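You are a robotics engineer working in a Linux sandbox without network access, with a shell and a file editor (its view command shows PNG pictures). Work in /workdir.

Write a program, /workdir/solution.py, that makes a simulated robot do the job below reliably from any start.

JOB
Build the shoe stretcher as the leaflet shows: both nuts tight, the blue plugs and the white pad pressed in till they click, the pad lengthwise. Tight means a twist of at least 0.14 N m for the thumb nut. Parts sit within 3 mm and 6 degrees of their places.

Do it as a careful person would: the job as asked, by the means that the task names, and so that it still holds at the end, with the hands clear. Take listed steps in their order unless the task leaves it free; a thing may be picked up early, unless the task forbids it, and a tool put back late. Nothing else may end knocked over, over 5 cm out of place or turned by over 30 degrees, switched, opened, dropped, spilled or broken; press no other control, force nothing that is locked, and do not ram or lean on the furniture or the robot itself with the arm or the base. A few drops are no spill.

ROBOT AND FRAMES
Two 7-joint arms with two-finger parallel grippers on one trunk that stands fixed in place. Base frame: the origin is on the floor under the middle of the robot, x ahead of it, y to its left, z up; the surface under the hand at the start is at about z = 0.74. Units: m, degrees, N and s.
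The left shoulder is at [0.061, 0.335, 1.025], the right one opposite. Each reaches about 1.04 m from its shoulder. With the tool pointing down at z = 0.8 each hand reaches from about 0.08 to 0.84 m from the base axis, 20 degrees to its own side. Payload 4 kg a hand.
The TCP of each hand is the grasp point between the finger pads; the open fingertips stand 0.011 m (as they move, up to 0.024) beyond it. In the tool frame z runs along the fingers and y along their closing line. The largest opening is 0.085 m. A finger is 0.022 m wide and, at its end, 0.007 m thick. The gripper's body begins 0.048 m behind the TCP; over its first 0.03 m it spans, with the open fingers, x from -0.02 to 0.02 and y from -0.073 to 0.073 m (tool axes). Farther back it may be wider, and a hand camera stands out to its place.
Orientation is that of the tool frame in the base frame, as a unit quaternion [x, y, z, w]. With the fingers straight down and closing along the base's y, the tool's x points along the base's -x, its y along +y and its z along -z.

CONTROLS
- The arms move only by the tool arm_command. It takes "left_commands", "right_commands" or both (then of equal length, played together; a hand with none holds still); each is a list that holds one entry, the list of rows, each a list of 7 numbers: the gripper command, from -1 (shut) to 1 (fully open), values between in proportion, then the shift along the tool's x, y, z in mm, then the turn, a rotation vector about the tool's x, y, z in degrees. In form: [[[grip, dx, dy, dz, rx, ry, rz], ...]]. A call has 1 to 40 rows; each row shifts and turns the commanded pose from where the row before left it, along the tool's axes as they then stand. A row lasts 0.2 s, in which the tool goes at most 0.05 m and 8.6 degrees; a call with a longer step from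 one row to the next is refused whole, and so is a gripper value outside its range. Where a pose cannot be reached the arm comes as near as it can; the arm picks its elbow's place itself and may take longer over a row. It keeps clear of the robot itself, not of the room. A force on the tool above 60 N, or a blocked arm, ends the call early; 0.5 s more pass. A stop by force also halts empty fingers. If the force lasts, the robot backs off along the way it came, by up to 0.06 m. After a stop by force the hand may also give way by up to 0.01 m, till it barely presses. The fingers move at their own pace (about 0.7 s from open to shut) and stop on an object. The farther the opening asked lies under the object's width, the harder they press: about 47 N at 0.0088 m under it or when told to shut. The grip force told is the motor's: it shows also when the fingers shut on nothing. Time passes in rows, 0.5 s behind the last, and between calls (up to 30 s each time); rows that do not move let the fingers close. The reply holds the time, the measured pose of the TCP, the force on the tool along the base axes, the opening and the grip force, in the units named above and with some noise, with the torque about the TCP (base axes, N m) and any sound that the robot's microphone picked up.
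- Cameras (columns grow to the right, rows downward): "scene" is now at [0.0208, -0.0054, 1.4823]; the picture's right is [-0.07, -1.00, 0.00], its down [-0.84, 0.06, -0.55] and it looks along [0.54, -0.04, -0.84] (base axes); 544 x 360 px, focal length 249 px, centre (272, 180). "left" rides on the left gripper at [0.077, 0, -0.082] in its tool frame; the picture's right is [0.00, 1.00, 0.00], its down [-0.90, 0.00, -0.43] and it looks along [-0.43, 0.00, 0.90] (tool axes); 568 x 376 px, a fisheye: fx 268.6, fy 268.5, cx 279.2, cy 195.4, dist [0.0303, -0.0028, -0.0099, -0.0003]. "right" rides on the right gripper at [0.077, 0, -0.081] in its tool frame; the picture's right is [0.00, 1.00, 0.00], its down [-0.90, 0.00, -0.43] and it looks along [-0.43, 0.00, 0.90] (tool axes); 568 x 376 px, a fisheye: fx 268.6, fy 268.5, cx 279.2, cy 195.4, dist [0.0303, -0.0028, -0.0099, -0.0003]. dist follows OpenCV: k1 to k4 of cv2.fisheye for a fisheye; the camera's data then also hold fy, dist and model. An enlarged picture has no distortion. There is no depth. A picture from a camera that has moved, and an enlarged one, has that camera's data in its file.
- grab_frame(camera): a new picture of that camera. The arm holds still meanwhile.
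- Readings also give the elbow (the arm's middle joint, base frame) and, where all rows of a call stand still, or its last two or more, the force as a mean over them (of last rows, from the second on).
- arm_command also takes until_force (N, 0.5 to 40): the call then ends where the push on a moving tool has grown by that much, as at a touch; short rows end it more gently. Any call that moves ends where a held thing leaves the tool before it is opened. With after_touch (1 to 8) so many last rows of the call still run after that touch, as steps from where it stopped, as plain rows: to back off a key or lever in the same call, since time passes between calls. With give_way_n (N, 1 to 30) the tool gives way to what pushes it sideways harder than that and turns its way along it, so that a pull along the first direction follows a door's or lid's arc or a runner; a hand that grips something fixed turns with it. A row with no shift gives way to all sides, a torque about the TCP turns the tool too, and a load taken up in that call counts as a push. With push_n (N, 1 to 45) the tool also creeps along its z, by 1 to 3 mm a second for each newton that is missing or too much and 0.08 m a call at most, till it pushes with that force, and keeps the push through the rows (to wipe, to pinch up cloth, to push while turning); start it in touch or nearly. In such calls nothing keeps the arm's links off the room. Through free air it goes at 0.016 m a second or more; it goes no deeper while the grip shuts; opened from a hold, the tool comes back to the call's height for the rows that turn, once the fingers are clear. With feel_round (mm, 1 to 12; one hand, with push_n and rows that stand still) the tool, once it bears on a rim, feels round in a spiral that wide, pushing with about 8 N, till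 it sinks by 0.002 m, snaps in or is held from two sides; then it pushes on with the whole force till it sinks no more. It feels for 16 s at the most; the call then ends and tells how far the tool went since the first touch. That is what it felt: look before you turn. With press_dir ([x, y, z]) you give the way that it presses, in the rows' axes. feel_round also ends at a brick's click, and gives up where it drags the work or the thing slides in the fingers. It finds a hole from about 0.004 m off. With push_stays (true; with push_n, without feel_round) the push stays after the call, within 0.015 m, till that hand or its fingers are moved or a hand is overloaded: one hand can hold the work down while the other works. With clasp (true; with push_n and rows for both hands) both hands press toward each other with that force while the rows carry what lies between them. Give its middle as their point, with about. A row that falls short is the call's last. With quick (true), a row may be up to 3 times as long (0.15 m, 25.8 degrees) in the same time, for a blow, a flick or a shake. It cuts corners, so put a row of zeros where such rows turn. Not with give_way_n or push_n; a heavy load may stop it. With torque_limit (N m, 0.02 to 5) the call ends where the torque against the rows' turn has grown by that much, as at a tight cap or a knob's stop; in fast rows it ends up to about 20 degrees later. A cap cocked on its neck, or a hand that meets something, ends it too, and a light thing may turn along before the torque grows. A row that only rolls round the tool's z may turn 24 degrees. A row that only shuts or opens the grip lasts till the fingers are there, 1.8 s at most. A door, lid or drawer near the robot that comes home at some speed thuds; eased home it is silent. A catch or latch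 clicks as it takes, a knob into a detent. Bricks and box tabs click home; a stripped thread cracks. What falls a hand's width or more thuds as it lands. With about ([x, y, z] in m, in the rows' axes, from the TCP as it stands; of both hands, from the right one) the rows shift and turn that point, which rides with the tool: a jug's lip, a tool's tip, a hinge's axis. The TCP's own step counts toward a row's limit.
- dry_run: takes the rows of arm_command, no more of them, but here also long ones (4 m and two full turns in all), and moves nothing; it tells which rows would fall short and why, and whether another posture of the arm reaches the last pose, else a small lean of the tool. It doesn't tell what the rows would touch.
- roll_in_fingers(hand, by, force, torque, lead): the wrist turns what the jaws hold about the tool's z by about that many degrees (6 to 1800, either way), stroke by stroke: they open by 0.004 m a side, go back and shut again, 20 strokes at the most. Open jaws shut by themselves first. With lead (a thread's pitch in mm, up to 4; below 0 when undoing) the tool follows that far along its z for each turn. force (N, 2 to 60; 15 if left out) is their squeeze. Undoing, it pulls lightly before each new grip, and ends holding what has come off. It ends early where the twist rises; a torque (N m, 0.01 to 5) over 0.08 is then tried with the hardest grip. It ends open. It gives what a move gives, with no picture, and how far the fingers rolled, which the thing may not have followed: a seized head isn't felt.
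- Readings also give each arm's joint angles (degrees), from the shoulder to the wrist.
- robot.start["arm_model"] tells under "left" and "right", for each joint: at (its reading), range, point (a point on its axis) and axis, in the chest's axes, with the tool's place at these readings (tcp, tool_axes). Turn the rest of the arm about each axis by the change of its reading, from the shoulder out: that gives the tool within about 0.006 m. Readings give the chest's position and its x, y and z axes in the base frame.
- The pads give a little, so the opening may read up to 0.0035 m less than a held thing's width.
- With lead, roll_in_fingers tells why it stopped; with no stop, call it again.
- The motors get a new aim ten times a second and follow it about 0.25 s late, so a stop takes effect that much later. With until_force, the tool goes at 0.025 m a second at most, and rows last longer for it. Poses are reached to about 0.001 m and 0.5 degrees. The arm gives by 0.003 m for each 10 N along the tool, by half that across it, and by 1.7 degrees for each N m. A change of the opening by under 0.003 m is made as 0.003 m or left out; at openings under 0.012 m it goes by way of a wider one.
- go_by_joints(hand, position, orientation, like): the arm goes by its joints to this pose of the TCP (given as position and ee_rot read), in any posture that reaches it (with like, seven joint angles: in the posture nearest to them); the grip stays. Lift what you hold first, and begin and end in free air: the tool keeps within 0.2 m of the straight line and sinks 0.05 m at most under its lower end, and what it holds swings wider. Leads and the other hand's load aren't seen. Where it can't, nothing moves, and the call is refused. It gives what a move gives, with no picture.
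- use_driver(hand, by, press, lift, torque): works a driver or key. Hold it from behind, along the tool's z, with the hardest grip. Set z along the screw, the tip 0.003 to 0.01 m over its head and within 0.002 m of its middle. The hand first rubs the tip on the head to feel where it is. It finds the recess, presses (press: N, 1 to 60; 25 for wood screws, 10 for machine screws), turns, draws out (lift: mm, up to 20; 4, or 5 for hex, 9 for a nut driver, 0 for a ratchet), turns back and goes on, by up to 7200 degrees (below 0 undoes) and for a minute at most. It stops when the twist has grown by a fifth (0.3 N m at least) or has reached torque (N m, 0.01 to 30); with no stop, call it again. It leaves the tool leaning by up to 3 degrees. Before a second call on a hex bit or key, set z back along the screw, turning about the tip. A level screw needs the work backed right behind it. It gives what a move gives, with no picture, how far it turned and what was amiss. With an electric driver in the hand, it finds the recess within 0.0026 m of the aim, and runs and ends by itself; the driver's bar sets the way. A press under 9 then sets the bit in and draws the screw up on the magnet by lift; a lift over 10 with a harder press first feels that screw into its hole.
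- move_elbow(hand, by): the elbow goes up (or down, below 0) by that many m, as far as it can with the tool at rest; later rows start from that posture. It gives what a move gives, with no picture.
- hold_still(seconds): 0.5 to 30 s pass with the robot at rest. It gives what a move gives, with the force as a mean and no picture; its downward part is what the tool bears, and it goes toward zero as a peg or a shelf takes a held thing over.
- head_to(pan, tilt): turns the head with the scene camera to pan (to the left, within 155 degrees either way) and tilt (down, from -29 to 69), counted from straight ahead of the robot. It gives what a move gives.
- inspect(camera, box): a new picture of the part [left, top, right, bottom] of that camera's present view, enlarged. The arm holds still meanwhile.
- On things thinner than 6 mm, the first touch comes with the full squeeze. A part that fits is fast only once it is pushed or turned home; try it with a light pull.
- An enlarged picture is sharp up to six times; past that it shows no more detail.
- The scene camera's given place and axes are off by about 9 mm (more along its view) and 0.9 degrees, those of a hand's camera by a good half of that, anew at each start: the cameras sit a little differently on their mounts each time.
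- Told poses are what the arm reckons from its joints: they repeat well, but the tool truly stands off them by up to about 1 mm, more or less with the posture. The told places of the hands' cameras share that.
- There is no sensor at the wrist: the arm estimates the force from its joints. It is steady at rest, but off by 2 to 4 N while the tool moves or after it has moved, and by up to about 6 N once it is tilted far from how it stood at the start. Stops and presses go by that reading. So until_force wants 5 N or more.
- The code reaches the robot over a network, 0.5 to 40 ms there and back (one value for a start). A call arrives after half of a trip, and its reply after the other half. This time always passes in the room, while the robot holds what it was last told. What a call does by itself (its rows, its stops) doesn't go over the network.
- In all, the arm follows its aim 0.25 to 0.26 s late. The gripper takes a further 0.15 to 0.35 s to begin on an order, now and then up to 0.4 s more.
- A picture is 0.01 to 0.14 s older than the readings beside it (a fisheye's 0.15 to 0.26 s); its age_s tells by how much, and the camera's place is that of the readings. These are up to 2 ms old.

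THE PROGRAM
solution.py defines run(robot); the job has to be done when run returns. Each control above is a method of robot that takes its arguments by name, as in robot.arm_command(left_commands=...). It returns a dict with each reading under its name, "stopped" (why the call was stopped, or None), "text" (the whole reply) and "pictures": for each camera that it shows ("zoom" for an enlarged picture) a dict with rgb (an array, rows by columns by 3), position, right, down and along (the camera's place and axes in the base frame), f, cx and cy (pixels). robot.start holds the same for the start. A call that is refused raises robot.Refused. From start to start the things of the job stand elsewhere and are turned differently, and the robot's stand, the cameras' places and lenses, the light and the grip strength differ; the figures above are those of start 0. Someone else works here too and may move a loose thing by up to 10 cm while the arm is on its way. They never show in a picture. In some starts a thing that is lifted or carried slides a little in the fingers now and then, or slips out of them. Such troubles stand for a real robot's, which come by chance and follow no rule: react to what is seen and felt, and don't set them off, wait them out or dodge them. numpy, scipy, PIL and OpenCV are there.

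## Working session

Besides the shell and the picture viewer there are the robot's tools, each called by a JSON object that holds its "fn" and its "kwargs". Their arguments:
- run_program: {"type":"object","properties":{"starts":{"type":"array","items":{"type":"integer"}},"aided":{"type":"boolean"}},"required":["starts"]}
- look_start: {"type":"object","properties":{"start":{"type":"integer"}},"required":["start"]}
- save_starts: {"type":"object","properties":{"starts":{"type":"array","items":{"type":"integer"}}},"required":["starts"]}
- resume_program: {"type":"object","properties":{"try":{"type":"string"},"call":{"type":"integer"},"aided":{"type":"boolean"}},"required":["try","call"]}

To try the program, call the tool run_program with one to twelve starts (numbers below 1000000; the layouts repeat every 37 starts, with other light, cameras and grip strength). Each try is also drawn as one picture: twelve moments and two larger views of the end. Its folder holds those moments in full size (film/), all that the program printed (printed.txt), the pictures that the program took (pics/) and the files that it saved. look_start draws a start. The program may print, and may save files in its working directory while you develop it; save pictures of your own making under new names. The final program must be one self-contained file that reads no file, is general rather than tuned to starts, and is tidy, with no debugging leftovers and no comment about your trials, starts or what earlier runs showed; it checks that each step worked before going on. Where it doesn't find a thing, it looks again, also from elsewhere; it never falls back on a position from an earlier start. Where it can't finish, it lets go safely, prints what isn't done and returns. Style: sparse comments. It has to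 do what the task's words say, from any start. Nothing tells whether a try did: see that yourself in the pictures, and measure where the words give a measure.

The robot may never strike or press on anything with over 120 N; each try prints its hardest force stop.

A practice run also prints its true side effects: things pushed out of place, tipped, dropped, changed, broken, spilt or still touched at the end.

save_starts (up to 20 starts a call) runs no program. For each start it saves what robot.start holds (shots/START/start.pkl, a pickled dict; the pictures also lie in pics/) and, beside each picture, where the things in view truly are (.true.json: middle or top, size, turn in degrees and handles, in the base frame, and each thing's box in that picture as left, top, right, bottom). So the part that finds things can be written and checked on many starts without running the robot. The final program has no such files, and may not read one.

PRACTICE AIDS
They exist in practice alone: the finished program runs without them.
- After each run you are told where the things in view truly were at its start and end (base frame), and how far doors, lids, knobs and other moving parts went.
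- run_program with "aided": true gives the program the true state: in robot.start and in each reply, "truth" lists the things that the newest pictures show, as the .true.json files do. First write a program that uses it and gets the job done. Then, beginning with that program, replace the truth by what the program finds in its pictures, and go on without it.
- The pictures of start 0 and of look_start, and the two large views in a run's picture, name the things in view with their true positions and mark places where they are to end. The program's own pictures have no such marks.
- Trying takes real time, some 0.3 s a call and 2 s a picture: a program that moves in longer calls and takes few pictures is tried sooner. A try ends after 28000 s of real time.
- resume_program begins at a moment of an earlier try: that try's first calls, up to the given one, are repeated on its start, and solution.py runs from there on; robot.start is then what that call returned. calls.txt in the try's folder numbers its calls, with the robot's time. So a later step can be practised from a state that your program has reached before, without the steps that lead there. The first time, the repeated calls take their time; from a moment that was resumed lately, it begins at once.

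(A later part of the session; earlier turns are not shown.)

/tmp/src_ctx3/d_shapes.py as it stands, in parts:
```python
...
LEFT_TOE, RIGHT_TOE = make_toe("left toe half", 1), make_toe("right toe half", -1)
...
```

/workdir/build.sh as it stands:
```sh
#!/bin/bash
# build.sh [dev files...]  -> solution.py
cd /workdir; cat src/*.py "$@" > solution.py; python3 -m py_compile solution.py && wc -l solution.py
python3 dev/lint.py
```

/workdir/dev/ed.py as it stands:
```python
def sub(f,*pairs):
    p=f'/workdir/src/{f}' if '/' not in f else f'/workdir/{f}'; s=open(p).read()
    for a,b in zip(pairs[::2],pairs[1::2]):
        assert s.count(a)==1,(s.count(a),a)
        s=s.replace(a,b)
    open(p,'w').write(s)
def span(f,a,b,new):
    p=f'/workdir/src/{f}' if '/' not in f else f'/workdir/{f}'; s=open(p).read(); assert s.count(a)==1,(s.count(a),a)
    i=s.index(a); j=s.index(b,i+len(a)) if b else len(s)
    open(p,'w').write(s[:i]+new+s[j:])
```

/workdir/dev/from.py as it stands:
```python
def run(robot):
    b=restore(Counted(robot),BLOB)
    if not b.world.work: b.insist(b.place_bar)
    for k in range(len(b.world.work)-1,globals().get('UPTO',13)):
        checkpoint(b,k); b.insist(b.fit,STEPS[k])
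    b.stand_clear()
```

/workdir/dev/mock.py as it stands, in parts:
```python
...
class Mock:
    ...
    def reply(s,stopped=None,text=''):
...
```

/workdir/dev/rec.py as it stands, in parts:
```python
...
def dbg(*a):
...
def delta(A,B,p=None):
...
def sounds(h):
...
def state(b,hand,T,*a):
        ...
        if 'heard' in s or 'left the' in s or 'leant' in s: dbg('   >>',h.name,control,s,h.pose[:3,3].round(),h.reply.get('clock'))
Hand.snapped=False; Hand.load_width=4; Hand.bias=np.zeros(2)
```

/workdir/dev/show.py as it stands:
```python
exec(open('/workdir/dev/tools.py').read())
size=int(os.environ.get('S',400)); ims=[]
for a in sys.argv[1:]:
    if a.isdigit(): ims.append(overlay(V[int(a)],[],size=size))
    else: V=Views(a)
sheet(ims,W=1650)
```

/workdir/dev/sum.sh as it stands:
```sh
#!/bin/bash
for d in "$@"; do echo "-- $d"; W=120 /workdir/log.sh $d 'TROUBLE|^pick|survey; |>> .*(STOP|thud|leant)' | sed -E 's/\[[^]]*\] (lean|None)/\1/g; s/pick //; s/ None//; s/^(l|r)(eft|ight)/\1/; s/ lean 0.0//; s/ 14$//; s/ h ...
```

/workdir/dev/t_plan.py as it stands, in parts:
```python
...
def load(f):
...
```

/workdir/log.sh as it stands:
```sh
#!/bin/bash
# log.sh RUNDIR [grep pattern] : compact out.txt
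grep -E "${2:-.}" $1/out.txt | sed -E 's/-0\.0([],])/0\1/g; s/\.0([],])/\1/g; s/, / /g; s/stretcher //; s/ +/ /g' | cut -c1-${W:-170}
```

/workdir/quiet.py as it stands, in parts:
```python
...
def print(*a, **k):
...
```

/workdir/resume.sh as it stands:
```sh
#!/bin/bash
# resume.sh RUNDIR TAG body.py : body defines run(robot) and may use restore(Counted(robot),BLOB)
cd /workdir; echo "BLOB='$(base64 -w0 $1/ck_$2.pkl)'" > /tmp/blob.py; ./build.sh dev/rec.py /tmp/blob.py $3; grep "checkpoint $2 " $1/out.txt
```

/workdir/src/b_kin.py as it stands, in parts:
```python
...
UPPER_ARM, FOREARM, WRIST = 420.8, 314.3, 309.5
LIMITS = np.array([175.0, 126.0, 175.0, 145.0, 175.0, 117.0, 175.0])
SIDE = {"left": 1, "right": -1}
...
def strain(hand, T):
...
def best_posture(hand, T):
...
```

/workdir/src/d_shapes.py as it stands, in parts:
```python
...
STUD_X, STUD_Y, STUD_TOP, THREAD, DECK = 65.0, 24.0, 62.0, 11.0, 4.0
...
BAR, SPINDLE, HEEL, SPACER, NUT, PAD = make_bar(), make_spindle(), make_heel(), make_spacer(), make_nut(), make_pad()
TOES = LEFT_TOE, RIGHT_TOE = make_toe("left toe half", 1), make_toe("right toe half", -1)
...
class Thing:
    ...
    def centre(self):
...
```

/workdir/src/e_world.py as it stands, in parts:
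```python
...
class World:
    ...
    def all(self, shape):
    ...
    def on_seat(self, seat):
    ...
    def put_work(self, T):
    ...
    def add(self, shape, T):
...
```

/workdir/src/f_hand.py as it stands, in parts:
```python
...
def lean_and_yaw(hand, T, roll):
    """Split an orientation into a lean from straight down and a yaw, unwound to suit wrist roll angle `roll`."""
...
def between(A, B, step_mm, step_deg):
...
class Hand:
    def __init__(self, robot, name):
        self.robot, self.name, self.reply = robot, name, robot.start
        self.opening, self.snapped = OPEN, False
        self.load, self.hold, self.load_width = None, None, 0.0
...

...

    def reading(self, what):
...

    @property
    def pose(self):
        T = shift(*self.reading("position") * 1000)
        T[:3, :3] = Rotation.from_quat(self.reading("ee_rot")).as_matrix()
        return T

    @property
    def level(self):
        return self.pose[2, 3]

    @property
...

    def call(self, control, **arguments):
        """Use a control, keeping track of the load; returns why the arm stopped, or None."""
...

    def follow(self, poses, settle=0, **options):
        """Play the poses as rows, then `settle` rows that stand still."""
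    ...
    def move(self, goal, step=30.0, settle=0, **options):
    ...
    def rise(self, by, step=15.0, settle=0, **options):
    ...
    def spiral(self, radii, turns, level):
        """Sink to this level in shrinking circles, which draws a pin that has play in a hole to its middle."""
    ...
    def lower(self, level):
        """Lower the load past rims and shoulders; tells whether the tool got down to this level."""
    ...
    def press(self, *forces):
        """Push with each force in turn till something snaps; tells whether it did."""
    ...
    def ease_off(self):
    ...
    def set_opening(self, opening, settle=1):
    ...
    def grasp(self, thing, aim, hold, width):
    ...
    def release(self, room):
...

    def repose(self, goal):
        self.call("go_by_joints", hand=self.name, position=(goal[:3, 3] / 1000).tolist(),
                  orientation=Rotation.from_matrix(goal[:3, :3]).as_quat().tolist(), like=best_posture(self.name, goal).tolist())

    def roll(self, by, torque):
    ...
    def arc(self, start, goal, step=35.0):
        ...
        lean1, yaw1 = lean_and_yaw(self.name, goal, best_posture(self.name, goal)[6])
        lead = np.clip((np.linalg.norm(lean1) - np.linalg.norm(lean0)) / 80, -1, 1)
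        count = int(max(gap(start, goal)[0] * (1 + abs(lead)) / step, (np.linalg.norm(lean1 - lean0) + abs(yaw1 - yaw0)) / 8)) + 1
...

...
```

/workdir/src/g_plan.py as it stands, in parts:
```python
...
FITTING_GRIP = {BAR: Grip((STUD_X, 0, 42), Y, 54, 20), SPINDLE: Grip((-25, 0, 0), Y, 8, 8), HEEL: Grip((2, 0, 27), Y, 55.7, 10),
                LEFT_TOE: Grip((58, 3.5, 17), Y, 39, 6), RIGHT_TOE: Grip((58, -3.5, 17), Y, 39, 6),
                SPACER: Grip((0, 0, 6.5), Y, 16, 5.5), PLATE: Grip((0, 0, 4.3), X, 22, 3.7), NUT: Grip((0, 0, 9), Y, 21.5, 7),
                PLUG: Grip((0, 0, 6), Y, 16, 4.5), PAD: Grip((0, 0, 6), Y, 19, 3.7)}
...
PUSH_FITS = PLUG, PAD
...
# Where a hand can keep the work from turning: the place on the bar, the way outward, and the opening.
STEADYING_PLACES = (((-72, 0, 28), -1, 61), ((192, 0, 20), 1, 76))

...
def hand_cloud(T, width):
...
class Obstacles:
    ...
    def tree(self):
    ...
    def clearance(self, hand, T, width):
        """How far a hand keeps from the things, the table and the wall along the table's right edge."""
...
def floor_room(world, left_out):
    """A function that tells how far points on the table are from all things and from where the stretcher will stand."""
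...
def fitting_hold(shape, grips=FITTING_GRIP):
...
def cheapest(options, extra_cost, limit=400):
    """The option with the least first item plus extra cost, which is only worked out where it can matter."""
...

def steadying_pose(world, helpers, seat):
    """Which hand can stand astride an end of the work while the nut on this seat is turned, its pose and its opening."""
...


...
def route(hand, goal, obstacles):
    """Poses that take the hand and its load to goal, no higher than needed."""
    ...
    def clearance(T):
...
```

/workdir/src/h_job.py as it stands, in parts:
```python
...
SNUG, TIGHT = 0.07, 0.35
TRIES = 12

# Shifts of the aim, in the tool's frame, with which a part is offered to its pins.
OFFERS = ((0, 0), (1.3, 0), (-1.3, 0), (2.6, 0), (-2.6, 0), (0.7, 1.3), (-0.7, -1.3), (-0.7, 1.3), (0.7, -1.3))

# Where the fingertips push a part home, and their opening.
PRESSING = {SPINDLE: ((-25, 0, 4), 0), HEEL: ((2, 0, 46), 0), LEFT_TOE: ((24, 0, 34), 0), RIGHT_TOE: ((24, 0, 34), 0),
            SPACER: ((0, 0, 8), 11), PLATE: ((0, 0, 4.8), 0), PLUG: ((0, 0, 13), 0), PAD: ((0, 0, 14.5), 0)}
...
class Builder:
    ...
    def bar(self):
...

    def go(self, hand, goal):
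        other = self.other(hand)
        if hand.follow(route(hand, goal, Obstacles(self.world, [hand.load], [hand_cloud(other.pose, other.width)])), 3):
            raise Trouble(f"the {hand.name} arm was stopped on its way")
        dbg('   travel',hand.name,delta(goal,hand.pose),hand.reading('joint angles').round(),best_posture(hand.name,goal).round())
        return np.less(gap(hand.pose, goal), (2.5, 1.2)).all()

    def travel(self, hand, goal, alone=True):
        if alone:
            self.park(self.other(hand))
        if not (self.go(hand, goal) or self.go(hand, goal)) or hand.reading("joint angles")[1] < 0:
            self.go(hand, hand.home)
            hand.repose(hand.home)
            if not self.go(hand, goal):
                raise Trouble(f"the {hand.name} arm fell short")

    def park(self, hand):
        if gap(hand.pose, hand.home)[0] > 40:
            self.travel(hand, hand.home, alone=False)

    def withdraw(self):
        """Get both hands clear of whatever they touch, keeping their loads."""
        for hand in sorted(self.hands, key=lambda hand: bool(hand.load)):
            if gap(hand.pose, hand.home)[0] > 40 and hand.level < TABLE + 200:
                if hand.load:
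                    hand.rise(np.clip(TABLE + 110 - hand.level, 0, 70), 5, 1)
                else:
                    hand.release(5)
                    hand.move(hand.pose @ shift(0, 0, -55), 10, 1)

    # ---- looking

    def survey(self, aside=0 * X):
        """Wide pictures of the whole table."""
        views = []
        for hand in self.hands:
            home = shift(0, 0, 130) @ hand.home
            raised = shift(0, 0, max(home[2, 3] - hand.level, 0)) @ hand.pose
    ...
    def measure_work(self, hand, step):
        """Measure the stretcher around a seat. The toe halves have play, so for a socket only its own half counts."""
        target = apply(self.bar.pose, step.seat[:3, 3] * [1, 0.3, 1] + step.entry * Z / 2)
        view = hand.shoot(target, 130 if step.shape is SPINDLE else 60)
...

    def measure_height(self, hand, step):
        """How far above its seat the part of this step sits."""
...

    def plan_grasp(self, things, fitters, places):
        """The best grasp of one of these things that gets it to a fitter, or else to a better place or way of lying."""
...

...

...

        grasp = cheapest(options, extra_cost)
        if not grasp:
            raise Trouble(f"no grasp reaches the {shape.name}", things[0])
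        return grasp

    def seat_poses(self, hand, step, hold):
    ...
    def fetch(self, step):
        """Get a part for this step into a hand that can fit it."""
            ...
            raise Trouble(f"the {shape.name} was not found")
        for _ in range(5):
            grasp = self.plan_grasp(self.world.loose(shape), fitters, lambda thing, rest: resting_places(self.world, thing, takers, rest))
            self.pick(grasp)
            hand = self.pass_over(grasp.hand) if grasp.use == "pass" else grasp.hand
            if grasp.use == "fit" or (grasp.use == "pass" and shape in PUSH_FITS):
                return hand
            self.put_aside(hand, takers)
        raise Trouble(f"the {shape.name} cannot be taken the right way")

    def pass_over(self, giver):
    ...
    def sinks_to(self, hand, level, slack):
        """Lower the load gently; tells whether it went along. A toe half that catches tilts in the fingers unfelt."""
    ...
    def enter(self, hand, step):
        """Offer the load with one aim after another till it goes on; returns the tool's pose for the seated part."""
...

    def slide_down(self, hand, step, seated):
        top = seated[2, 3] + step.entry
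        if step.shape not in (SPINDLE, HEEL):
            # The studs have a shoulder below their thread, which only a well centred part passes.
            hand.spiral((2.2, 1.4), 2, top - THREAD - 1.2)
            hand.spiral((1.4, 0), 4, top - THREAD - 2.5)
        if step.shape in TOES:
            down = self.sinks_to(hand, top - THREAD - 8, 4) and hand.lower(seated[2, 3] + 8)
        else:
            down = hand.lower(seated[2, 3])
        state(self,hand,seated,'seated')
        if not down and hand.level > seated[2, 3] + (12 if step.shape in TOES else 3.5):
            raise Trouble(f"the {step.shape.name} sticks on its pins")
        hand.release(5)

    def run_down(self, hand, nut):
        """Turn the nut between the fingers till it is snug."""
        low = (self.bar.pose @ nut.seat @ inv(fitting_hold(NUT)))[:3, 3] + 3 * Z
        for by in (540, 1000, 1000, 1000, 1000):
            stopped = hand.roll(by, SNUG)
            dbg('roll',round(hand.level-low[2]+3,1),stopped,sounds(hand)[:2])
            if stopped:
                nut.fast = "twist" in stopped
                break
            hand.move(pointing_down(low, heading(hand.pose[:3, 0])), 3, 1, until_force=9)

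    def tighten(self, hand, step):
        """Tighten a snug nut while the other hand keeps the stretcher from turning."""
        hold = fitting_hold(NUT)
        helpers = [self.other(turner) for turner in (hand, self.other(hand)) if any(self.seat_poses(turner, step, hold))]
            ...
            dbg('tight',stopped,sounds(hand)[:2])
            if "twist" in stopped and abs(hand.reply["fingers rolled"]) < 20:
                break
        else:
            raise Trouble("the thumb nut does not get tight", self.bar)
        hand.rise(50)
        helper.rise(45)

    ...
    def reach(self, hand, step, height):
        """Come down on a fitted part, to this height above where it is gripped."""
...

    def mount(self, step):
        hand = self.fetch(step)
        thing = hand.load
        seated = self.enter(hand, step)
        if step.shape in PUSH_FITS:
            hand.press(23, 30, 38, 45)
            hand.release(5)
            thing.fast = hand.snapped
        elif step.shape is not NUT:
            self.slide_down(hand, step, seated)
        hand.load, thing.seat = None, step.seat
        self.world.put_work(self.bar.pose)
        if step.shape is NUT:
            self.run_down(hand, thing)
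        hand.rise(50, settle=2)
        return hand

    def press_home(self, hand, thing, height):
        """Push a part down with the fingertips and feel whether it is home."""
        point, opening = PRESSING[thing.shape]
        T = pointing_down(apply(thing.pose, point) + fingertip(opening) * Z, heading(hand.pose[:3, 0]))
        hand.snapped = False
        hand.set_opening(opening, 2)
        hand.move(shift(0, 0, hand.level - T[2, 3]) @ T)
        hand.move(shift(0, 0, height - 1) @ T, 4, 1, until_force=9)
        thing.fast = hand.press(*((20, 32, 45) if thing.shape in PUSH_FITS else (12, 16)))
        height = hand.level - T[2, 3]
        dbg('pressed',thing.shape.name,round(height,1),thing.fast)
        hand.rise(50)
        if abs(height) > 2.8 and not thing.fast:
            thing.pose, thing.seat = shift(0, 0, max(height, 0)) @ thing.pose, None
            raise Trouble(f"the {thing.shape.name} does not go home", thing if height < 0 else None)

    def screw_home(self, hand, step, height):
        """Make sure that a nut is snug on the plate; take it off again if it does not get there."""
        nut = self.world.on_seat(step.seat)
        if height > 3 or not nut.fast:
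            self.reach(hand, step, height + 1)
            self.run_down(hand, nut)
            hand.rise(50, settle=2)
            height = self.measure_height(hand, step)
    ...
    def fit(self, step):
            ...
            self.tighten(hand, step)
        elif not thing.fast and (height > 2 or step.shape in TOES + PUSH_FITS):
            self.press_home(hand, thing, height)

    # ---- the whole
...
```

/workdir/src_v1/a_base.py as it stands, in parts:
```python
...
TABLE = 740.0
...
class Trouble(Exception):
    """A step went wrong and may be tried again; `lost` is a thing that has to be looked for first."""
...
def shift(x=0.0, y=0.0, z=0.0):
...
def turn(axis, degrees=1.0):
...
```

{"fn": "run_program", "kwargs": {"starts": [7], "aided": true}}

```text
start 7: the program ran to its end; ended at 97 s after 18 calls; force stops 0; side effects: none; picture: runs/040_start7/film.png
truly, at the start (base frame, m): stretcher bar middle [0.454, 0.02, 0.771], turned 124.0 degrees; stretcher spindle middle [0.616, 0.0, 0.76], turned -90.0 degrees; left toe half middle [0.729, -0.331, 0.757], turned -72.0 degrees; right toe half middle [0.611, -0.296, 0.757], turned -98.0 degrees; heel block middle [0.524, 0.275, 0.763], turned -11.0 degrees; link plate middle [0.773, 0.237, 0.742], turned -21.0 degrees; spacer ring middle [0.851, 0.256, 0.744], turned 57.0 degrees; spacer ring middle [0.773, 0.34, 0.744], turned 102.0 degrees; thumb nut middle [0.654, 0.438, 0.746], turned -31.0 degrees; thumb nut middle [0.687, 0.007, 0.746], turned 33.0 degrees; pressure plug middle [0.459, -0.333, 0.748], turned -166.0 degrees; pressure plug middle [0.398, -0.277, 0.748], turned -59.0 degrees; pressure plug middle [0.432, -0.504, 0.748], turned -111.0 degrees; instep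 pad middle [0.719, -0.107, 0.752], turned -166.0 degrees
truly, at the end (base frame, m): stretcher bar middle [0.454, 0.02, 0.771], turned 124.0 degrees; stretcher spindle middle [0.616, 0.0, 0.76], turned -90.0 degrees; left toe half middle [0.729, -0.331, 0.757], turned -72.0 degrees; right toe half middle [0.611, -0.296, 0.757], turned -98.0 degrees; heel block middle [0.524, 0.275, 0.763], turned -11.0 degrees; link plate middle [0.773, 0.237, 0.742], turned -21.0 degrees; spacer ring middle [0.851, 0.256, 0.744], turned 57.0 degrees; spacer ring middle [0.773, 0.34, 0.744], turned 102.0 degrees; thumb nut middle [0.654, 0.438, 0.746], turned -31.0 degrees; thumb nut middle [0.687, 0.007, 0.746], turned 33.0 degrees; pressure plug middle [0.459, -0.333, 0.748], turned -166.0 degrees; pressure plug middle [0.398, -0.277, 0.748], turned -59.0 degrees; pressure plug middle [0.432, -0.504, 0.748], turned -111.0 degrees; instep pad middle [0.719, -0.107, 0.752], turned -166.0 degrees
```

```bash
cd /workdir; W=700 ./log.sh runs/040_start7
```

```text
home 5.5 [ 1. 28. 22. 90. -11. 65. 23.] [ 258. -333. 1396.] None []
{'stopped': None 'text': 'every row is in reach' 'every row is in reach': '' 'truth': [{'name': 'bar' 'centre': [0.454 0.02 0.771] 'size': [0.27 0.068 0.062] 'yaw': 124 'tilt': 0 'foot_top_z': [0.74 0.802]} {'name': 'stretcher spindle' 'centre': [0.616 0 0.76] 'size': [0.351 0.022 0.022] 'yaw': -90 'tilt': 11 'foot_top_z': [0.747 0.773]} {'name': 'left toe half' 'centre': [0.729 -0.331 0.757] 'size': [0.16 0.039 0.034] 'yaw': -72 'tilt': 0 'foot_top_z': [0.74 0.774]} {'name': 'right toe half' 'centre': [0.611 -0.296 0.757] 'size': [0.16 0.039 0.034] 'yaw': -98 'tilt': 0 'foot_top_z': [0.74 0.774]} {'name': 'heel block' 'centre': [0.524 0.275 0.763] 'size':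 [0.058 0.056 0.046] 'yaw': -11 'til
{'stopped': None 'text': 'right hand would fall short: row 3 (row 3: joint 6 7 at its end (1 is at the shoulder); short by 0.002 m and 51.0 degrees; another posture of the arm reaches the last pose)' 'right hand would fall short': 'row 3 (row 3: joint 6 7 at its end (1 is at the shoulder); short by 0.002 m and 51.0 degrees; another posture of the arm reaches the last pose)' 'truth': [{'name': 'bar' 'centre': [0.454 0.02 0.771] 'size': [0.27 0.068 0.062] 'yaw': 124 'tilt': 0 'foot_top_z': [0.74 0.802]} {'name': 'stretcher spindle' 'centre': [0.616 0 0.76] 'size': [0.351 0.022 0.022] 'yaw': -90 'tilt': 11 'foot_top_z': [0.747 0.773]} {'name': 'left toe half' 'centre': [0.729 -0.331 0.757] 'siz
plain 8.1 [-25. 28. -18. 89. 10. 64. 5.] [ 238. -420. 1396.] None []
flip 19.2 [ -45. 37. -53. 88. -149. -70. 167.] [ 232. -512. 1363.] None []
still 20.3 [ -45. 37. -53. 88. -149. -70. 167.] [ 232. -512. 1363.] None []
unflip 30.1 [-24. 28. -16. 89. 9. 64. 6.] [ 239. -417. 1395.] None []
plain 32.5 [ 6. 39. -15. 70. 10. 72. 39.] [ 322. -310. 1354.] None []
flip 46.4 [ -6. 44. -40. 70. -153. -76. -152.] [ 345. -368. 1332.] None []
still 47.5 [ -6. 44. -40. 70. -153. -76. -152.] [ 345. -368. 1332.] None []
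unflip 60.3 [ 6. 39. -14. 70. 9. 72. 40.] [ 320. -309. 1355.] None []
plain 67.9 [ 10. 28. -21. 103. 13. 51. -97.] [ 257. -301. 1396.] None []
flip 79.8 [ -9. 37. -52. 102. -146. -58. 63.] [ 307. -377. 1362.] None []
still 80.9 [ -9. 37. -52. 102. -146. -58. 63.] [ 306. -377. 1363.] None []
unflip 90.2 [ 10. 28. -20. 103. 12. 51. -96.] [ 256. -301. 1396.] None []
down 92.7 [ -18. 51. -76. 102. 52. 71. -133.] [ 365. -439. 1294.] None []
rise 94.6 [ -19. 49. -78. 99. 50. 75. -131.] [ 353. -441. 1306.] None []
up 97.1 [ 6. 27. -26. 100. 14. 56. -98.] [ 246. -316. 1402.] None ['right hand out of reach approached as far as the arm can: row 1']
```

```bash
cd /workdir
python3 - <<'E'
import sys; sys.path.insert(0,'dev')
from ed import *
sub('b_kin.py','LIMITS = np.array([175.0, 126.0, 175.0, 145.0, 175.0, 117.0, 175.0])','LIMITS = np.array([175.0, 126.0, 175.0, 145.0, 120.0, 117.0, 175.0])  # Joint 5 goes farther, but the wrist flips on the way.')
sub('f_hand.py',
'self.opening, self.snapped = OPEN, False','self.opening, self.snapped, self.stuck = OPEN, False, False',
'''    def call(self, control''','''    @property
    def twisted(self):
        """Whether the shoulder or the wrist has flipped, or the arm could not follow."""
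        return self.stuck or self.reading("joint angles")[[1, 5]].min() < 0

    def upright(self, position):
        """The pose that points down at this position with the least turn."""
        return pointing_down(position, lean_and_yaw(self.name, self.pose, 0)[1])

    def call(self, control''',
'''    def repose(self, goal):
''','''    def repose(self, goal):
        self.stuck = False
''',
'''        lead = np.clip(''','''        if self.twisted:
            yaw1 = yaw0 + wrap(yaw1 - yaw0)
        lead = np.clip(''')
span('h_job.py','    def go(self','    def withdraw','''    def go(self, hand, goal):
        """Follow a free way toward goal; tells whether the hand got there."""
        other = self.other(hand)
        if hand.follow(route(hand, goal, Obstacles(self.world, [hand.load], [hand_cloud(other.pose, other.width)])), 3):
            hand.stuck = True
            raise Trouble(f"the {hand.name} arm was stopped on its way")
        dbg('   travel',hand.name,delta(goal,hand.pose),hand.reading('joint angles').round(),best_posture(hand.name,goal).round())
        return np.less(gap(hand.pose, goal), (4, 2)).all()

    def travel(self, hand, goal, alone=True):
        for _ in range(2):
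            if alone:
                self.park(self.other(hand))
            if self.go(hand, goal) or (np.less(gap(hand.pose, goal), (12, 5)).all() and self.go(hand, goal)):
                return
            hand.stuck = True
            if not alone:
                break
        raise Trouble(f"the {hand.name} arm fell short")

    def untwist(self, hand):
        other, place = self.other(hand), [500, 200 * SIDE[hand.name], TABLE + 230]
        if gap(other.pose, other.home)[0] > 40:
            self.go(other, other.upright(other.home[:3, 3]) if other.twisted else other.home)
        self.go(hand, hand.upright(place))
        dbg('   >> untwist',hand.name,hand.twisted)
        if hand.twisted:
            hand.repose(pointing_down(place, 0))

    def park(self, hand):
        for either in reversed(self.hands):
            if either.twisted:
                self.untwist(either)
        if gap(hand.pose, hand.home)[0] > 40:
            self.travel(hand, hand.home, alone=False)

''')
E
./log.sh runs/035_start13 | grep -v 'travel\|as thought' | sed -n '/checkpoint 7 /,/checkpoint 8 /p' | sed 's/the twist at the wrist rose to the torque asked for/TW/; s/thumb nut//' | cut -c1-140 | head -40; ./log.sh runs/035_start7 'confirm left' | head -4
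```

```text
== checkpoint 7 call 289 784s
confirm  63 [-0.4 -3.5 0 0 0 0] 1.0
pick right  [347.82 216.61 746. ] lean 0.0 fit 14 [0.2 0.5 -0.2 0.1 -0.1 0] None
hold  64 kept [0 0 -0.2 0 0 0] 0.93 slid [-0.2 0 0 0 -0.4 0] 0.91
work 65 [1.1 -1.7 0 0 0 0.2] 0.81
aimed (0 0) [0. 0.]
 sinks 2.7 [ 0.4 1.1 -0.3]
roll 4.2 None ['fingers rolled: 540.0' 'strokes: 4']
roll 0.3 None ['fingers rolled: 950.0' 'strokes: 6']
roll 1.6 TW ['fingers rolled: 656.0' 'strokes: 6']
work 66 [-0.1 -1.9 0 0 0 0.9] 0.86
height 66 [0.2 0.2 0.2 0 0.1 0] 0.99 2.3 1.0
work 67 [0 0.1 0 0 0 -0.1] 0.86
steady [ 0.5 -0. 1. ] [-0.1 0.1 0. ] [0.9 1.8 0.1] 
tight TW ['fingers rolled: 120.0' 'strokes: 4']
 >> STOP right 320 the grip shut on nothing
tight the grip shut on nothing ['fingers rolled: 17.0' 'strokes: 1']
 >> STOP right 321 the grip shut on nothing
tight the grip shut on nothing ['fingers rolled: 150.0' 'strokes: 2']
 >> STOP right 322 the jaws are shut and hold nothing
tight the jaws are shut and hold nothing ['fingers rolled: 0.0' 'strokes: 0']
 >> STOP right 323 the jaws are shut and hold nothing
tight the jaws are shut and hold nothing ['fingers rolled: 0.0' 'strokes: 0']
!! TROUBLE 1 the  does not get tight 323
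find_work 68 [-31.9 1.9 0 0 0 -12.3] 0.73
confirm pressure plug 69 [0.4 -0.9 0 0 0 -3.6] 1.0
confirm pressure plug 68 [-0.8 0.1 0 0 0 -0.4] 0.99
searched; missing []
work 70 [0.3 0.4 0 0 0 1.1] 0.86
height 70 [0.1 0.1 0.3 0 0.1 0.1] 0.99 3.4 1.0
work 71 [0 -0.2 0 0 0 0] 0.85
steady [-0.4 -0.2 -0.4] [ 0.2 -0. -0. ] [-1.1 -0.1 -2.7] 
tight TW ['fingers rolled: 21.0' 'strokes: 2']
tight TW ['fingers rolled: 1.0' 'strokes: 2']
== checkpoint 8 call 343 1544s
confirm left toe half 27 [-0.9 0.8 0 0 0 -0.5] 0.99
confirm left toe half 44 [-0.9 -5.3 -17.4 -168.5 2.3 -13.3] 0.8
```

```bash
cd /workdir && S=400 python3 dev/show.py runs/035_start13 66 67 68 70; cp v/a.png v/b.png; S=400 python3 dev/show.py runs/035_start7 28 29 44 45; python3 -c "
import cv2,numpy as np
a,b=cv2.imread('v/b.png'),cv2.imread('v/a.png'); cv2.imwrite('v/a.png',np.vstack([a,b]))"; ./log.sh runs/035_start13 | sed -n '/^work 66/,/^work 67/p' | grep travel;  ./log.sh runs/035_start1 '^tight|steady' | sed 's/the twist at the wrist rose to the torque asked for/TW/'| tr '\n' ';'; ./log.sh runs/035_start2 '^tight' | sed 's/the twist at the wrist rose to the torque asked for/TW/'| tr '\n' ';'; ./log.sh runs/035_start13 '^tight' | tail -3 | sed 's/the twist at the wrist rose to the torque asked for/TW/'| tr '\n' ';'
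```

```text
 travel left [0.9 0.2 -0.3 -0.1 0.2 0.2] [ 9. 39. 10. 109. -48. 49. -44.] [ -8. 40. -16. 109. -29. 39. -61.]
steady [-0.6 -0.2 -0.3] [ 0.1 -0. -0. ] [ 0.7 0.2 -0.9] ;tight TW ['fingers rolled: 50.0' 'strokes: 2'];tight TW ['fingers rolled: 2.0' 'strokes: 2'];steady [-0.1 0.8 0.5] [ 0.1 -0.1 -0.2] [-1.2 0.9 -1.2] ;tight TW ['fingers rolled: 51.0' 'strokes: 2'];tight TW ['fingers rolled: 2.0' 'strokes: 2'];tight TW ['fingers rolled: 41.0' 'strokes: 2'];tight TW ['fingers rolled: 8.0' 'strokes: 2'];tight TW ['fingers rolled: 45.0' 'strokes: 2'];tight TW ['fingers rolled: 2.0' 'strokes: 2'];tight TW ['fingers rolled: 21.0' 'strokes: 2'];tight TW ['fingers rolled: 1.0' 'strokes: 2'];tight TW ['fingers rolled: 11.0' 'strokes: 2'];
```

View /workdir/v/a.png

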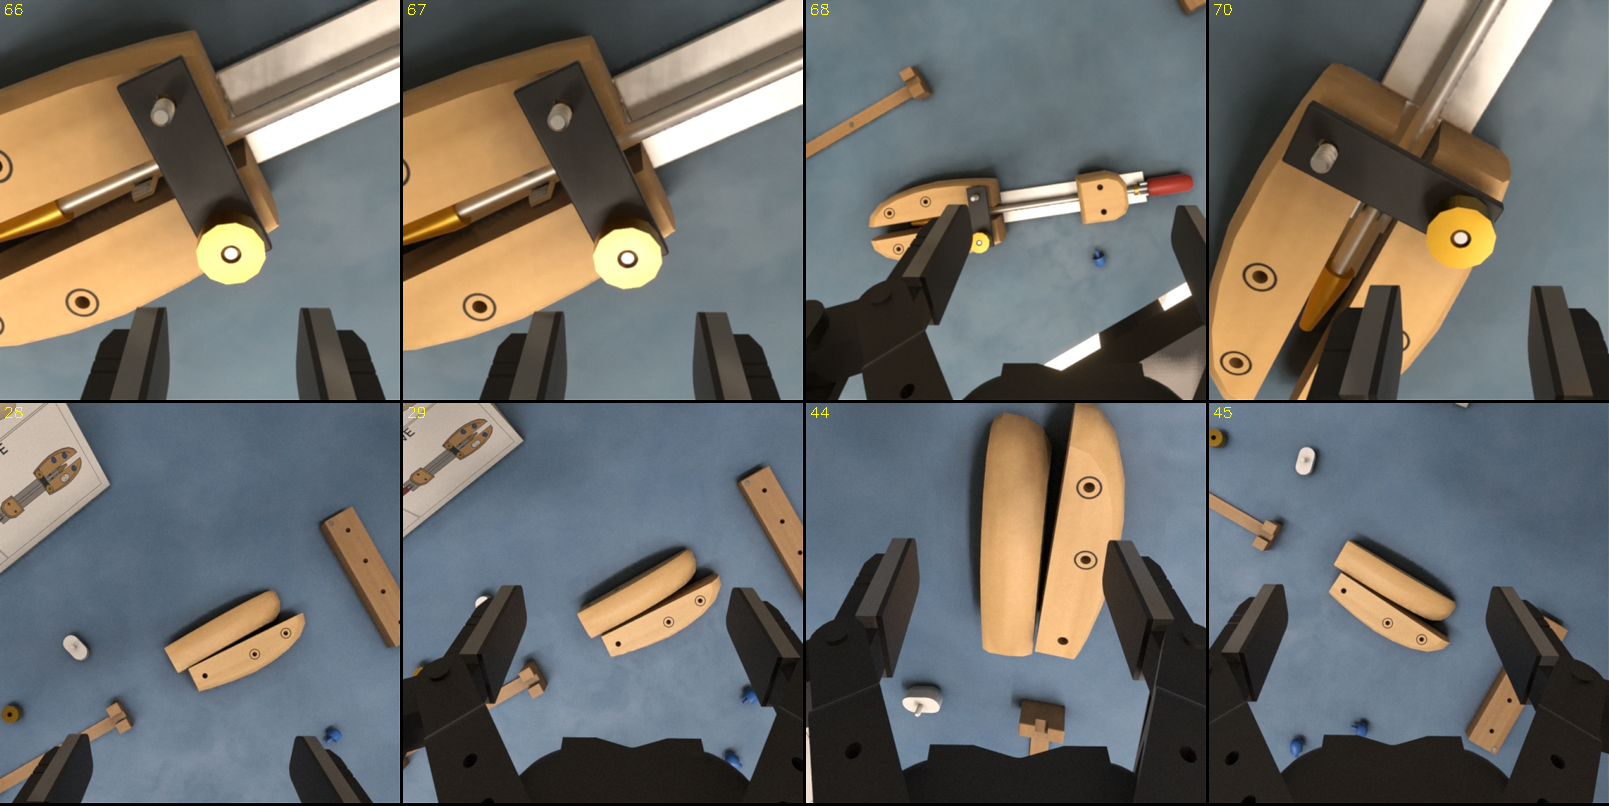

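```bash
cd /workdir
python3 - <<'E'
import sys; sys.path.insert(0,'dev')
from ed import *
sub('g_plan.py','((192, 0, 20), 1, 76))','((185, 26, 31), 1, 43))',
'''def steadying_pose(''','''def freeing_push(world, hands, thing):
    """A push with the shut fingers that gets a hemmed-in part into the open: the hand and its first and last pose, or None."""
    room, others, everything = floor_room(world, [thing]), Obstacles(world, [thing]), Obstacles(world)
    cloud, options = thing.cloud[::5], []
    for bearing, length in itertools.product(heading(thing.pose[:3, 0]) + np.arange(0, 360, 15), (35, 70)):
        way = apply(turn(Z, bearing), X)
        rubbing = [np.mean(others.tree.query(cloud + way * far, distance_upper_bound=9)[0] < 5) for far in np.linspace(0, length, 6)]
        gain = np.minimum(room(cloud + way * length), 40).mean() - np.minimum(room(cloud), 40).mean() - 100 * (max(rubbing) - rubbing[0])
        behind = thing.centre + way * (((cloud - thing.centre) @ way).min() - 20)
        for hand, yaw, lean in itertools.product(hands, range(0, 360, 90), (0, 20, 35)):
            T = shift(*behind[:2], cloud[:, 2].min() + 2 + lean / 5) @ turn(Y, -lean) @ pointing_down([0, 0, 0], bearing + yaw)
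            U = shift(*way * length) @ T
            if gain > 2:
                options.append((max(strain(hand.name, T), strain(hand.name, U)) + lean / 5 + 3 * (yaw % 180 == 0) - gain, hand, T, U))

    def blocked(option):
        _, hand, T, U = option
        gaps = [everything.clearance(hand, T @ shift(0, 0, -back), 0) for back in (0, 25, 50)]
        return 0 if min(gaps + [others.clearance(hand, pose, 0) for pose in between(T, U, 15, 8)]) > 3 else np.inf

    best = cheapest(options, blocked)
    return best and best[1:]


def steadying_pose(''')
sub('h_job.py',
'''        if not grasp:
            raise Trouble(''','''        if not grasp:
            if self.attempt > 1 and (push := freeing_push(self.world, self.hands, things[0])):
                self.push(*push)
            raise Trouble(''',
'''    def plan_grasp(''','''    def push(self, hand, first, last):
        hand.opening = 0
        self.travel(hand, first @ shift(0, 0, -55))
        if not hand.move(first, 5, 1, until_force=9):
            hand.move(last, 5, 1, until_force=9)
        dbg('pick-push',hand.name,first[:3,3],delta(first,hand.pose),hand.reply['stopped'])
        hand.move(hand.pose @ shift(0, 0, -55), 10)

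    def plan_grasp(''',
'''            if "twist" in stopped and abs(hand.reply["fingers rolled"]) < 20:
                break
        else:
            raise''','''            if tight := "twist" in stopped and abs(hand.reply["fingers rolled"]) < 20:
                break
        if not tight:
            raise''')
span('h_job.py','        for _ in range(5):\n            stopped = hand.roll(240','        hand.rise(50)\n        helper','''        for _ in range(5):
            twisted = "twist" in (hand.roll(240, TIGHT) or "")
            dbg('tight',twisted,sounds(hand)[:2])
            still = abs(hand.reply.get("fingers rolled", 0)) < 20
            if still:
                break
        if not (twisted and still):
            raise Trouble("the thumb nut does not get tight", self.bar)
''')
span('h_job.py','    def slide_down(','    def run_down','''    def slide_down(self, hand, step, seated):
        """Lower the load along its pins; tells whether it got far enough to be let go."""
        shoulder_level = seated[2, 3] + step.entry - THREAD
        if step.shape not in (SPINDLE, HEEL):
            # The studs have a shoulder below their thread, which only a well centred part passes.
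            hand.spiral((2.4, 0), 4, shoulder_level + 1.5)
            hand.spiral((1, 0), 3, shoulder_level - 2.5)
        if step.shape in TOES:
            down = self.sinks_to(hand, shoulder_level - 8, 4) and hand.lower(seated[2, 3] + 8)
        else:
            down = hand.lower(seated[2, 3])
        state(self,hand,seated,'seated')
        return down or hand.level < seated[2, 3] + (12 if step.shape in TOES else 3.5)

    def slide_on(self, hand, step):
        for _ in range(3):
            seated = self.enter(hand, step)
            if self.slide_down(hand, step, seated):
                return
            hand.rise(seated[2, 3] + step.entry + 10 - hand.level, 4, 1)
        raise Trouble(f"the {step.shape.name} sticks on its pins")

    def snap_in(self, hand):
        """Push the load into its socket; the fingers keep it straight."""
        hand.load.fast = hand.press(25, 32, 39, 45)
        hand.ease_off()
        hand.release(5)

''')
span('h_job.py','    def mount(','    def screw_home','''    def mount(self, step):
        hand = self.fetch(step)
        thing = hand.load
        if step.shape in (NUT, *PUSH_FITS):
            self.enter(hand, step)
        else:
            self.slide_on(hand, step)
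        thing.seat = step.seat
        if step.shape is NUT:
            hand.load = None
            self.run_down(hand, thing)
        elif step.shape in PUSH_FITS:
            self.snap_in(hand)
        else:
            hand.release(5)
        hand.rise(50, settle=2)
        return hand

    def press_home(self, hand, thing, height, forces=(12, 16)):
        """Push a part down with the fingertips and feel whether it is home."""
        point, opening = PRESSING[thing.shape]
        T = pointing_down(apply(thing.pose, point) + fingertip(opening) * Z, heading(hand.pose[:3, 0]))
        hand.snapped = False
        hand.set_opening(opening, 2)
        hand.move(shift(0, 0, hand.level - T[2, 3]) @ T)
        hand.move(shift(0, 0, height - 1) @ T, 4, 1, until_force=9)
        thing.fast = hand.press(*forces)
        hand.ease_off()
        height = hand.level - T[2, 3]
        dbg('pressed',thing.shape.name,round(height,1),thing.fast,hand.reading('force'))
        hand.rise(50)
        if abs(height + 0.5) > 2.5 and not thing.fast:
            thing.pose, thing.seat = shift(0, 0, max(height, 0)) @ thing.pose, None
            raise Trouble(f"the {thing.shape.name} does not go home", thing if height < 0 else None)

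    def snap_home(self, hand, step):
        """Grip a plug or pad that has not clicked anew and push again; the fingertips are the last resort."""
        thing = self.world.on_seat(step.seat)
        for _ in range(3):
            hand.opening, hand.snapped = FITTING_GRIP[step.shape].width + 9, False
            self.reach(hand, step, PROUD)
            hand.grasp(thing, hand.pose, fitting_hold(step.shape), FITTING_GRIP[step.shape].width)
            self.snap_in(hand)
            hand.rise(50, settle=2)
            self.measure_height(hand, step)
            if thing.fast:
                return
        self.press_home(hand, thing, PROUD, (32, 45))

''')
sub('h_job.py','''        elif not thing.fast and (height > 2 or step.shape in TOES + PUSH_FITS):
            self.press_home(hand, thing, height)
''','''        elif step.shape in PUSH_FITS:
            if not thing.fast:
                self.snap_home(hand, step)
        elif height > 2 or step.shape in TOES:
            self.press_home(hand, thing, height)
''',
'TRIES = 12\n','TRIES = 12\n\n# How high a plug or the pad stands in its socket before it clicks.\nPROUD = 4.0\n',
'''        target = apply(self.bar.pose, step.seat[:3, 3] * [1, 0.3, 1]''','''        self.world.put_work(self.bar.pose)
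        target = apply(self.bar.pose, step.seat[:3, 3] * [1, 0.3, 1]''')
sub('dev/rec.py','Hand.snapped=False;','Hand.snapped=Hand.stuck=False;')
E
cat > dev/t_push.py <<'E'
exec(open('/workdir/dev/t_plan.py').read())
import time
for n in (97,101,105,109,129,135):
    b=load(f'runs/035_start7/ck_t{n}.pkl'); t=b.world.all(LEFT_TOE)[0]; t0=time.time()
    r=freeing_push(b.world,b.hands,t)
    print(n,t.centre.round(),t.pose[2,:3].round(2),round(heading(t.pose[:3,0])),r and (r[0].name,r[1][:3,3].round(),r[2][:3,3].round(),r[1][:3,0].round(1)),round(time.time()-t0))
E
./build.sh dev/rec.py; python3 dev/t_push.py | sed 's/array//g'
```

```text
2006 solution.py
97 [ 646. -269.  761.] [ 0.07 -0.97 -0.22] 89 None 6
101 [ 645. -283.  760.] [0. 1. 0.] -90 None 6
105 [ 643. -282.  762.] [0.03 0.99 0.16] -90 None 6
109 [ 645. -283.  760.] [0. 1. 0.] -91 None 7
129 [ 643. -285.  764.] [0.04 1.   0.02] -91 None 6
135 [ 645. -283.  760.] [0. 1. 0.] -90 None 6
```

```bash
cd /workdir && cat > /tmp/t.py <<'E'
exec(open('/workdir/dev/t_plan.py').read())
b=load(f'runs/035_start7/ck_t101.pkl'); t=b.world.all(LEFT_TOE)[0]
_c=cheapest
def cheapest(o,f):
    ev,ot=Obstacles(b.world),Obstacles(b.world,[t]); seen=set()
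    for c,h,T,U in sorted(o,key=lambda o:o[0]):
        k=tuple((U-T)[:2,3].round())
        if k not in seen: seen.add(k); print(round(c,1),h.name,np.array(k),T[:3,3].round(),round(ev.clearance(h,T,0),1),[round(ot.clearance(h,p,0)) for p in between(T,U,15,8)])
freeing_push(b.world,b.hands,t)
for x in b.world.things:
    if np.linalg.norm(x.centre-t.centre)<250: print(x.shape.name,x.centre.round())
E
python3 /tmp/t.py | head -30
```

```text
-14.9 right [ 49. -50.] [ 583. -220.  742.] -30.2 [-30, -30, -30, -30, -30]
-14.9 right [ 60. -35.] [ 580. -245.  742.] -30.2 [-30, -30, -30, -30, -30]
-14.9 right [ 68. -18.] [ 590. -268.  742.] -30.2 [-30, -30, -30, -30, -30]
-14.9 right [70. -0.] [ 608. -283.  742.] -30.2 [-30, -30, -30, -30, -30]
-14.9 right [68. 18.] [ 595. -296.  742.] -30.2 [-30, -30, -30, -30, -30]
-14.9 right [61. 35.] [ 590. -314.  742.] -30.2 [-30, -30, -30, -30, -30]
-14.8 right [35. -0.] [ 608. -283.  742.] -30.2 [-30, -30, -30]
-14.7 right [ 35. -61.] [ 596. -198.  742.] -30.2 [-30, -30, -30, -30, -30]
-14.7 right [34. -9.] [ 590. -268.  742.] -30.2 [-30, -30, -30]
-14.7 right [34.  9.] [ 595. -296.  742.] -30.2 [-30, -30, -30]
-14.6 right [50. 49.] [ 590. -337.  742.] -30.2 [-30, -30, -30, -30, -30]
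-14.3 right [ 30. -18.] [ 580. -245.  742.] -30.2 [-30, -30, -30]
-14.2 right [35. 60.] [ 601. -358.  742.] -30.2 [-30, -30, -30, -30, -30]
-14.2 right [30. 17.] [ 590. -314.  742.] -30.2 [-30, -30, -30]
-13.1 right [ 25. -25.] [ 583. -220.  742.] -30.2 [-30, -30, -30]
-12.9 right [25. 25.] [ 590. -337.  742.] -30.2 [-30, -30, -30]
-11.7 right [ 18. -68.] [ 619. -184.  742.] -30.2 [-30, -30, -30, -30, -30]
-10.8 right [ 17. -30.] [ 596. -198.  742.] -30.2 [-30, -30, -30]
-10.8 right [18. 68.] [ 620. -375.  742.] -30.2 [-30, -30, -30, -30, -30]
-10.6 right [18. 30.] [ 601. -358.  742.] -30.2 [-30, -30, -30]
-7.1 right [ 9. 34.] [ 620. -375.  742.] -30.2 [-30, -30, -30]
-6.9 right [  9. -34.] [ 619. -184.  742.] -30.2 [-30, -30, -30]
-3.4 right [ -0. -70.] [ 645. -183.  742.] -30.2 [-30, -30, -30, -30, -30]
-2.5 right [ 0. 70.] [ 645. -382.  742.] -30.2 [-30, -30, -30, -30, -30]
rack [ 611. -475.  751.]
right toe half [ 600. -295.  757.]
instep pad [ 720. -106.  752.]
pressure plug [ 459. -333.  748.]
pressure plug [ 398. -277.  748.]
left toe half [ 645. -283.  760.]
```

```bash
cd /workdir && python3 - <<'E'
import sys; sys.path.insert(0,'dev')
from ed import *
sub('g_plan.py','''@ pointing_down([0, 0, 0], bearing + yaw)
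''','''@ pointing_down(fingertip(0) * Z, bearing + yaw)
''','            if gain > 2:','            if gain > 1 and room(behind) > 6:')
E
python3 dev/t_push.py | sed 's/array//g'; sed -n 1,200p dev/mock.py | grep -n "push_n\|def \|opening\|joint" | cut -c1-170
```

```text
97 [ 646. -269.  761.] [ 0.07 -0.97 -0.22] 89 ('right', ([ 644., -370.,  766.]), ([ 645., -300.,  766.]), ([ 1., -0.,  0.])) 1
101 [ 645. -283.  760.] [0. 1. 0.] -90 ('right', ([ 645., -183.,  766.]), ([ 645., -253.,  766.]), ([ 1., -0.,  0.])) 2
105 [ 643. -282.  762.] [0.03 0.99 0.16] -90 ('right', ([ 644., -182.,  764.]), ([ 644., -252.,  764.]), ([ 1., -0.,  0.])) 2
109 [ 645. -283.  760.] [0. 1. 0.] -91 ('right', ([ 646., -183.,  766.]), ([ 645., -253.,  766.]), ([ 1., -0.,  0.])) 2
129 [ 643. -285.  764.] [0.04 1.   0.02] -91 ('right', ([ 644., -185.,  767.]), ([ 643., -255.,  767.]), ([ 1., -0.,  0.])) 2
135 [ 645. -283.  760.] [0. 1. 0.] -90 ('right', ([ 645., -183.,  766.]), ([ 645., -253.,  766.]), ([ 1., -0.,  0.])) 2
8:def layout(seed):
10:    def put(shape,x,y,yaw,z=0):
12:    def free(t,m): return not th or cKDTree(np.concatenate([o.cloud[:,:2] for o in th])).query(t.cloud[::5,:2])[0].min()>m
13:    def scatter(shape,xr,yr,yaw,m=14):
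30:    def __init__(s,seed):
36:    def cam(s,h):
38:    def reply(s,stopped=None,text=''):
41:            r.update({h+'_position':s.T[h][:3,3]/1000,h+'_ee_rot':Rotation.from_matrix(s.T[h][:3,:3]).as_quat(),h+'_width':s.w[h]/1000,h+'_joint angles':s.q[h],h+'_for
43:    def note(s,m):
45:    def let_go(s,h):
58:    def grip(s,h,w):
73:    def arm_command(s,left_commands=None,right_commands=None,**o):
88:        return s.reply(text='heard: snap' if o.get('push_n',0)>10 or o.get('until_force',0)>20 else '')
89:    def roll_in_fingers(s,hand,**o):
93:    def hold_still(s,**o): return s.reply()
94:    def go_by_joints(s,hand,position,orientation,like=None):
96:    def inspect(s,camera,box):
100:        def fill(P,col):
```

```bash
cd /workdir && sed -i 's/grep "checkpoint $2 " $1\/out.txt/grep "checkpoint $2 " $1\/out.txt || true/' resume.sh; ./resume.sh runs/035_start7 t101 dev/from.py; (timeout 3000 python3 dev/mock.py 0 1 2 3 > /tmp/mock.txt 2>&1 &)
```

```text
2013 solution.py
```

{"fn": "resume_program", "kwargs": {"try": "runs/035_start7", "call": 101}}

```text
start 7: the program crashed; ended at 1404 s after 470 calls; force stops 0; side effects: none; picture: runs/041_start7/film.png
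truly, at the start (base frame, m): stretcher bar middle [0.454, 0.02, 0.771], turned 124.0 degrees; stretcher spindle middle [0.616, 0.0, 0.76], turned -90.0 degrees; left toe half middle [0.729, -0.331, 0.757], turned -72.0 degrees; right toe half middle [0.611, -0.296, 0.757], turned -98.0 degrees; heel block middle [0.524, 0.275, 0.763], turned -11.0 degrees; link plate middle [0.773, 0.237, 0.742], turned -21.0 degrees; spacer ring middle [0.851, 0.256, 0.744], turned 57.0 degrees; spacer ring middle [0.773, 0.34, 0.744], turned 102.0 degrees; thumb nut middle [0.654, 0.438, 0.746], turned -31.0 degrees; thumb nut middle [0.687, 0.007, 0.746], turned 33.0 degrees; pressure plug middle [0.459, -0.333, 0.748], turned -166.0 degrees; pressure plug middle [0.398, -0.277, 0.748], turned -59.0 degrees; pressure plug middle [0.432, -0.504, 0.748], turned -111.0 degrees; instep pad middle [0.719, -0.107, 0.752], turned -166.0 degrees
truly, at the end (base frame, m): stretcher bar middle [0.405, -0.002, 0.771], turned 90.0 degrees; stretcher spindle middle [0.404, -0.016, 0.755], turned 90.0 degrees; left toe half middle [0.376, 0.129, 0.761], turned 91.0 degrees; right toe half middle [0.431, 0.128, 0.761], turned 91.0 degrees; heel block middle [0.404, -0.08, 0.767], turned 90.0 degrees; link plate middle [0.405, 0.062, 0.788], turned -91.0 degrees; spacer ring middle [0.429, 0.062, 0.782], turned 112.0 degrees; thumb nut middle [0.654, 0.438, 0.746], turned -31.0 degrees; thumb nut middle [0.687, 0.007, 0.746], turned 33.0 degrees; pressure plug middle [0.459, -0.333, 0.748], turned -166.0 degrees; pressure plug middle [0.398, -0.277, 0.748], turned -59.0 degrees; pressure plug middle [0.432, -0.504, 0.748], turned -111.0 degrees; instep pad middle [0.719, -0.107, 0.752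], turned -166.0 degrees
Traceback (most recent call last):
  File "solution.py", line 2012, in run
    checkpoint(b,k); b.insist(b.fit,STEPS[k])
                     ~~~~~~~~^^^^^^^^^^^^^^^^
  File "solution.py", line 1888, in insist
    return action(*arguments)
  File "solution.py", line 1867, in fit
    hand = self.visit(self.hands, step) if self.world.on_seat(step.seat) else self.mount(step)
                                                                              ~~~~~~~~~~^^^^^^
  File "solution.py", line 1802, in mount
    hand = self.fetch(step)
  File "solution.py", line 1611, in fetch
    grasp = self.plan_grasp(self.world.loose(shape), fitters, lambda thing, rest: resting_places(self.world, thing, takers, rest))
  File "solution.py", line 1591, in plan_grasp
    raise Trouble(f"no grasp reaches the {shape.name}", things[0])
<run_path>.Trouble: no grasp reaches the link plate
```

```bash
cd /workdir; sed -i "s/'TROUBLE|^pick|survey; |>> .\*(STOP|thud|leant)'/'TROUBLE|^pick|survey; |>> .*(thud|leant|untwist|nothing)'/" dev/sum.sh; C=2000 dev/sum.sh runs/041_start7; tail -12 /tmp/mock.txt | cut -c1-200
```

```text
-- runs/041_start7
!! 1 no grasp reaches left toe 101;pick-push right [ 644.13 -182.23 764.11];!! 2 no grasp reaches left toe 109;r left toe lean 1.0 pass;!! 3 left toe has turned in fingers 126;l left toe lean 1.0 pass;!! 4 fingers missed left toe 142;l left toe lean 1.0 pass;r left toe fit;r right toe fit;l spacer lean 10.0 carry;l spacer fit;l spacer lean 20.0 carry;l spacer fit;l plate lean 10.0 carry;l plate fit;!! 1 plate slipped out of fingers 336;!! 2 plate is hemmed in 344;!! 3 plate was not found 369;!! 4 no grasp reaches plate 389;!! 5 no grasp reaches plate 413;!! 6 no grasp reaches plate 418;!! 7 plate is hemmed in 444;!! 8 no grasp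 reaches plate 471;!! 9 no grasp reaches plate 495;!! 10 no grasp reaches plate 519;!! 11 plate is hemmed in 546;!! 12 no grasp reaches plate 571;

Trouble: there is no place for the left toe half

2 67s calls 46 rows 345 pics 9 fitted 0 []
    ~~~~~~~~~~~~~~^^^^^^^^^^^^^^^^^^
  File "/workdir/solution.py", line 1552, in put_aside
    self.put_down(hand, resting_places(self.world, hand.load, takers, rest))
    ~~~~~~~~~~~~~^^^^^^^^^^^^^^^^^^^^^^^^^^^^^^^^^^^^^^^^^^^^^^^^^^^^^^^^^^^
  File "/workdir/solution.py", line 1541, in put_down
    raise Trouble(f"there is no place for the {thing.shape.name}")
Trouble: there is no place for the left toe half

3 56s calls 31 rows 273 pics 14 fitted 0 []
```

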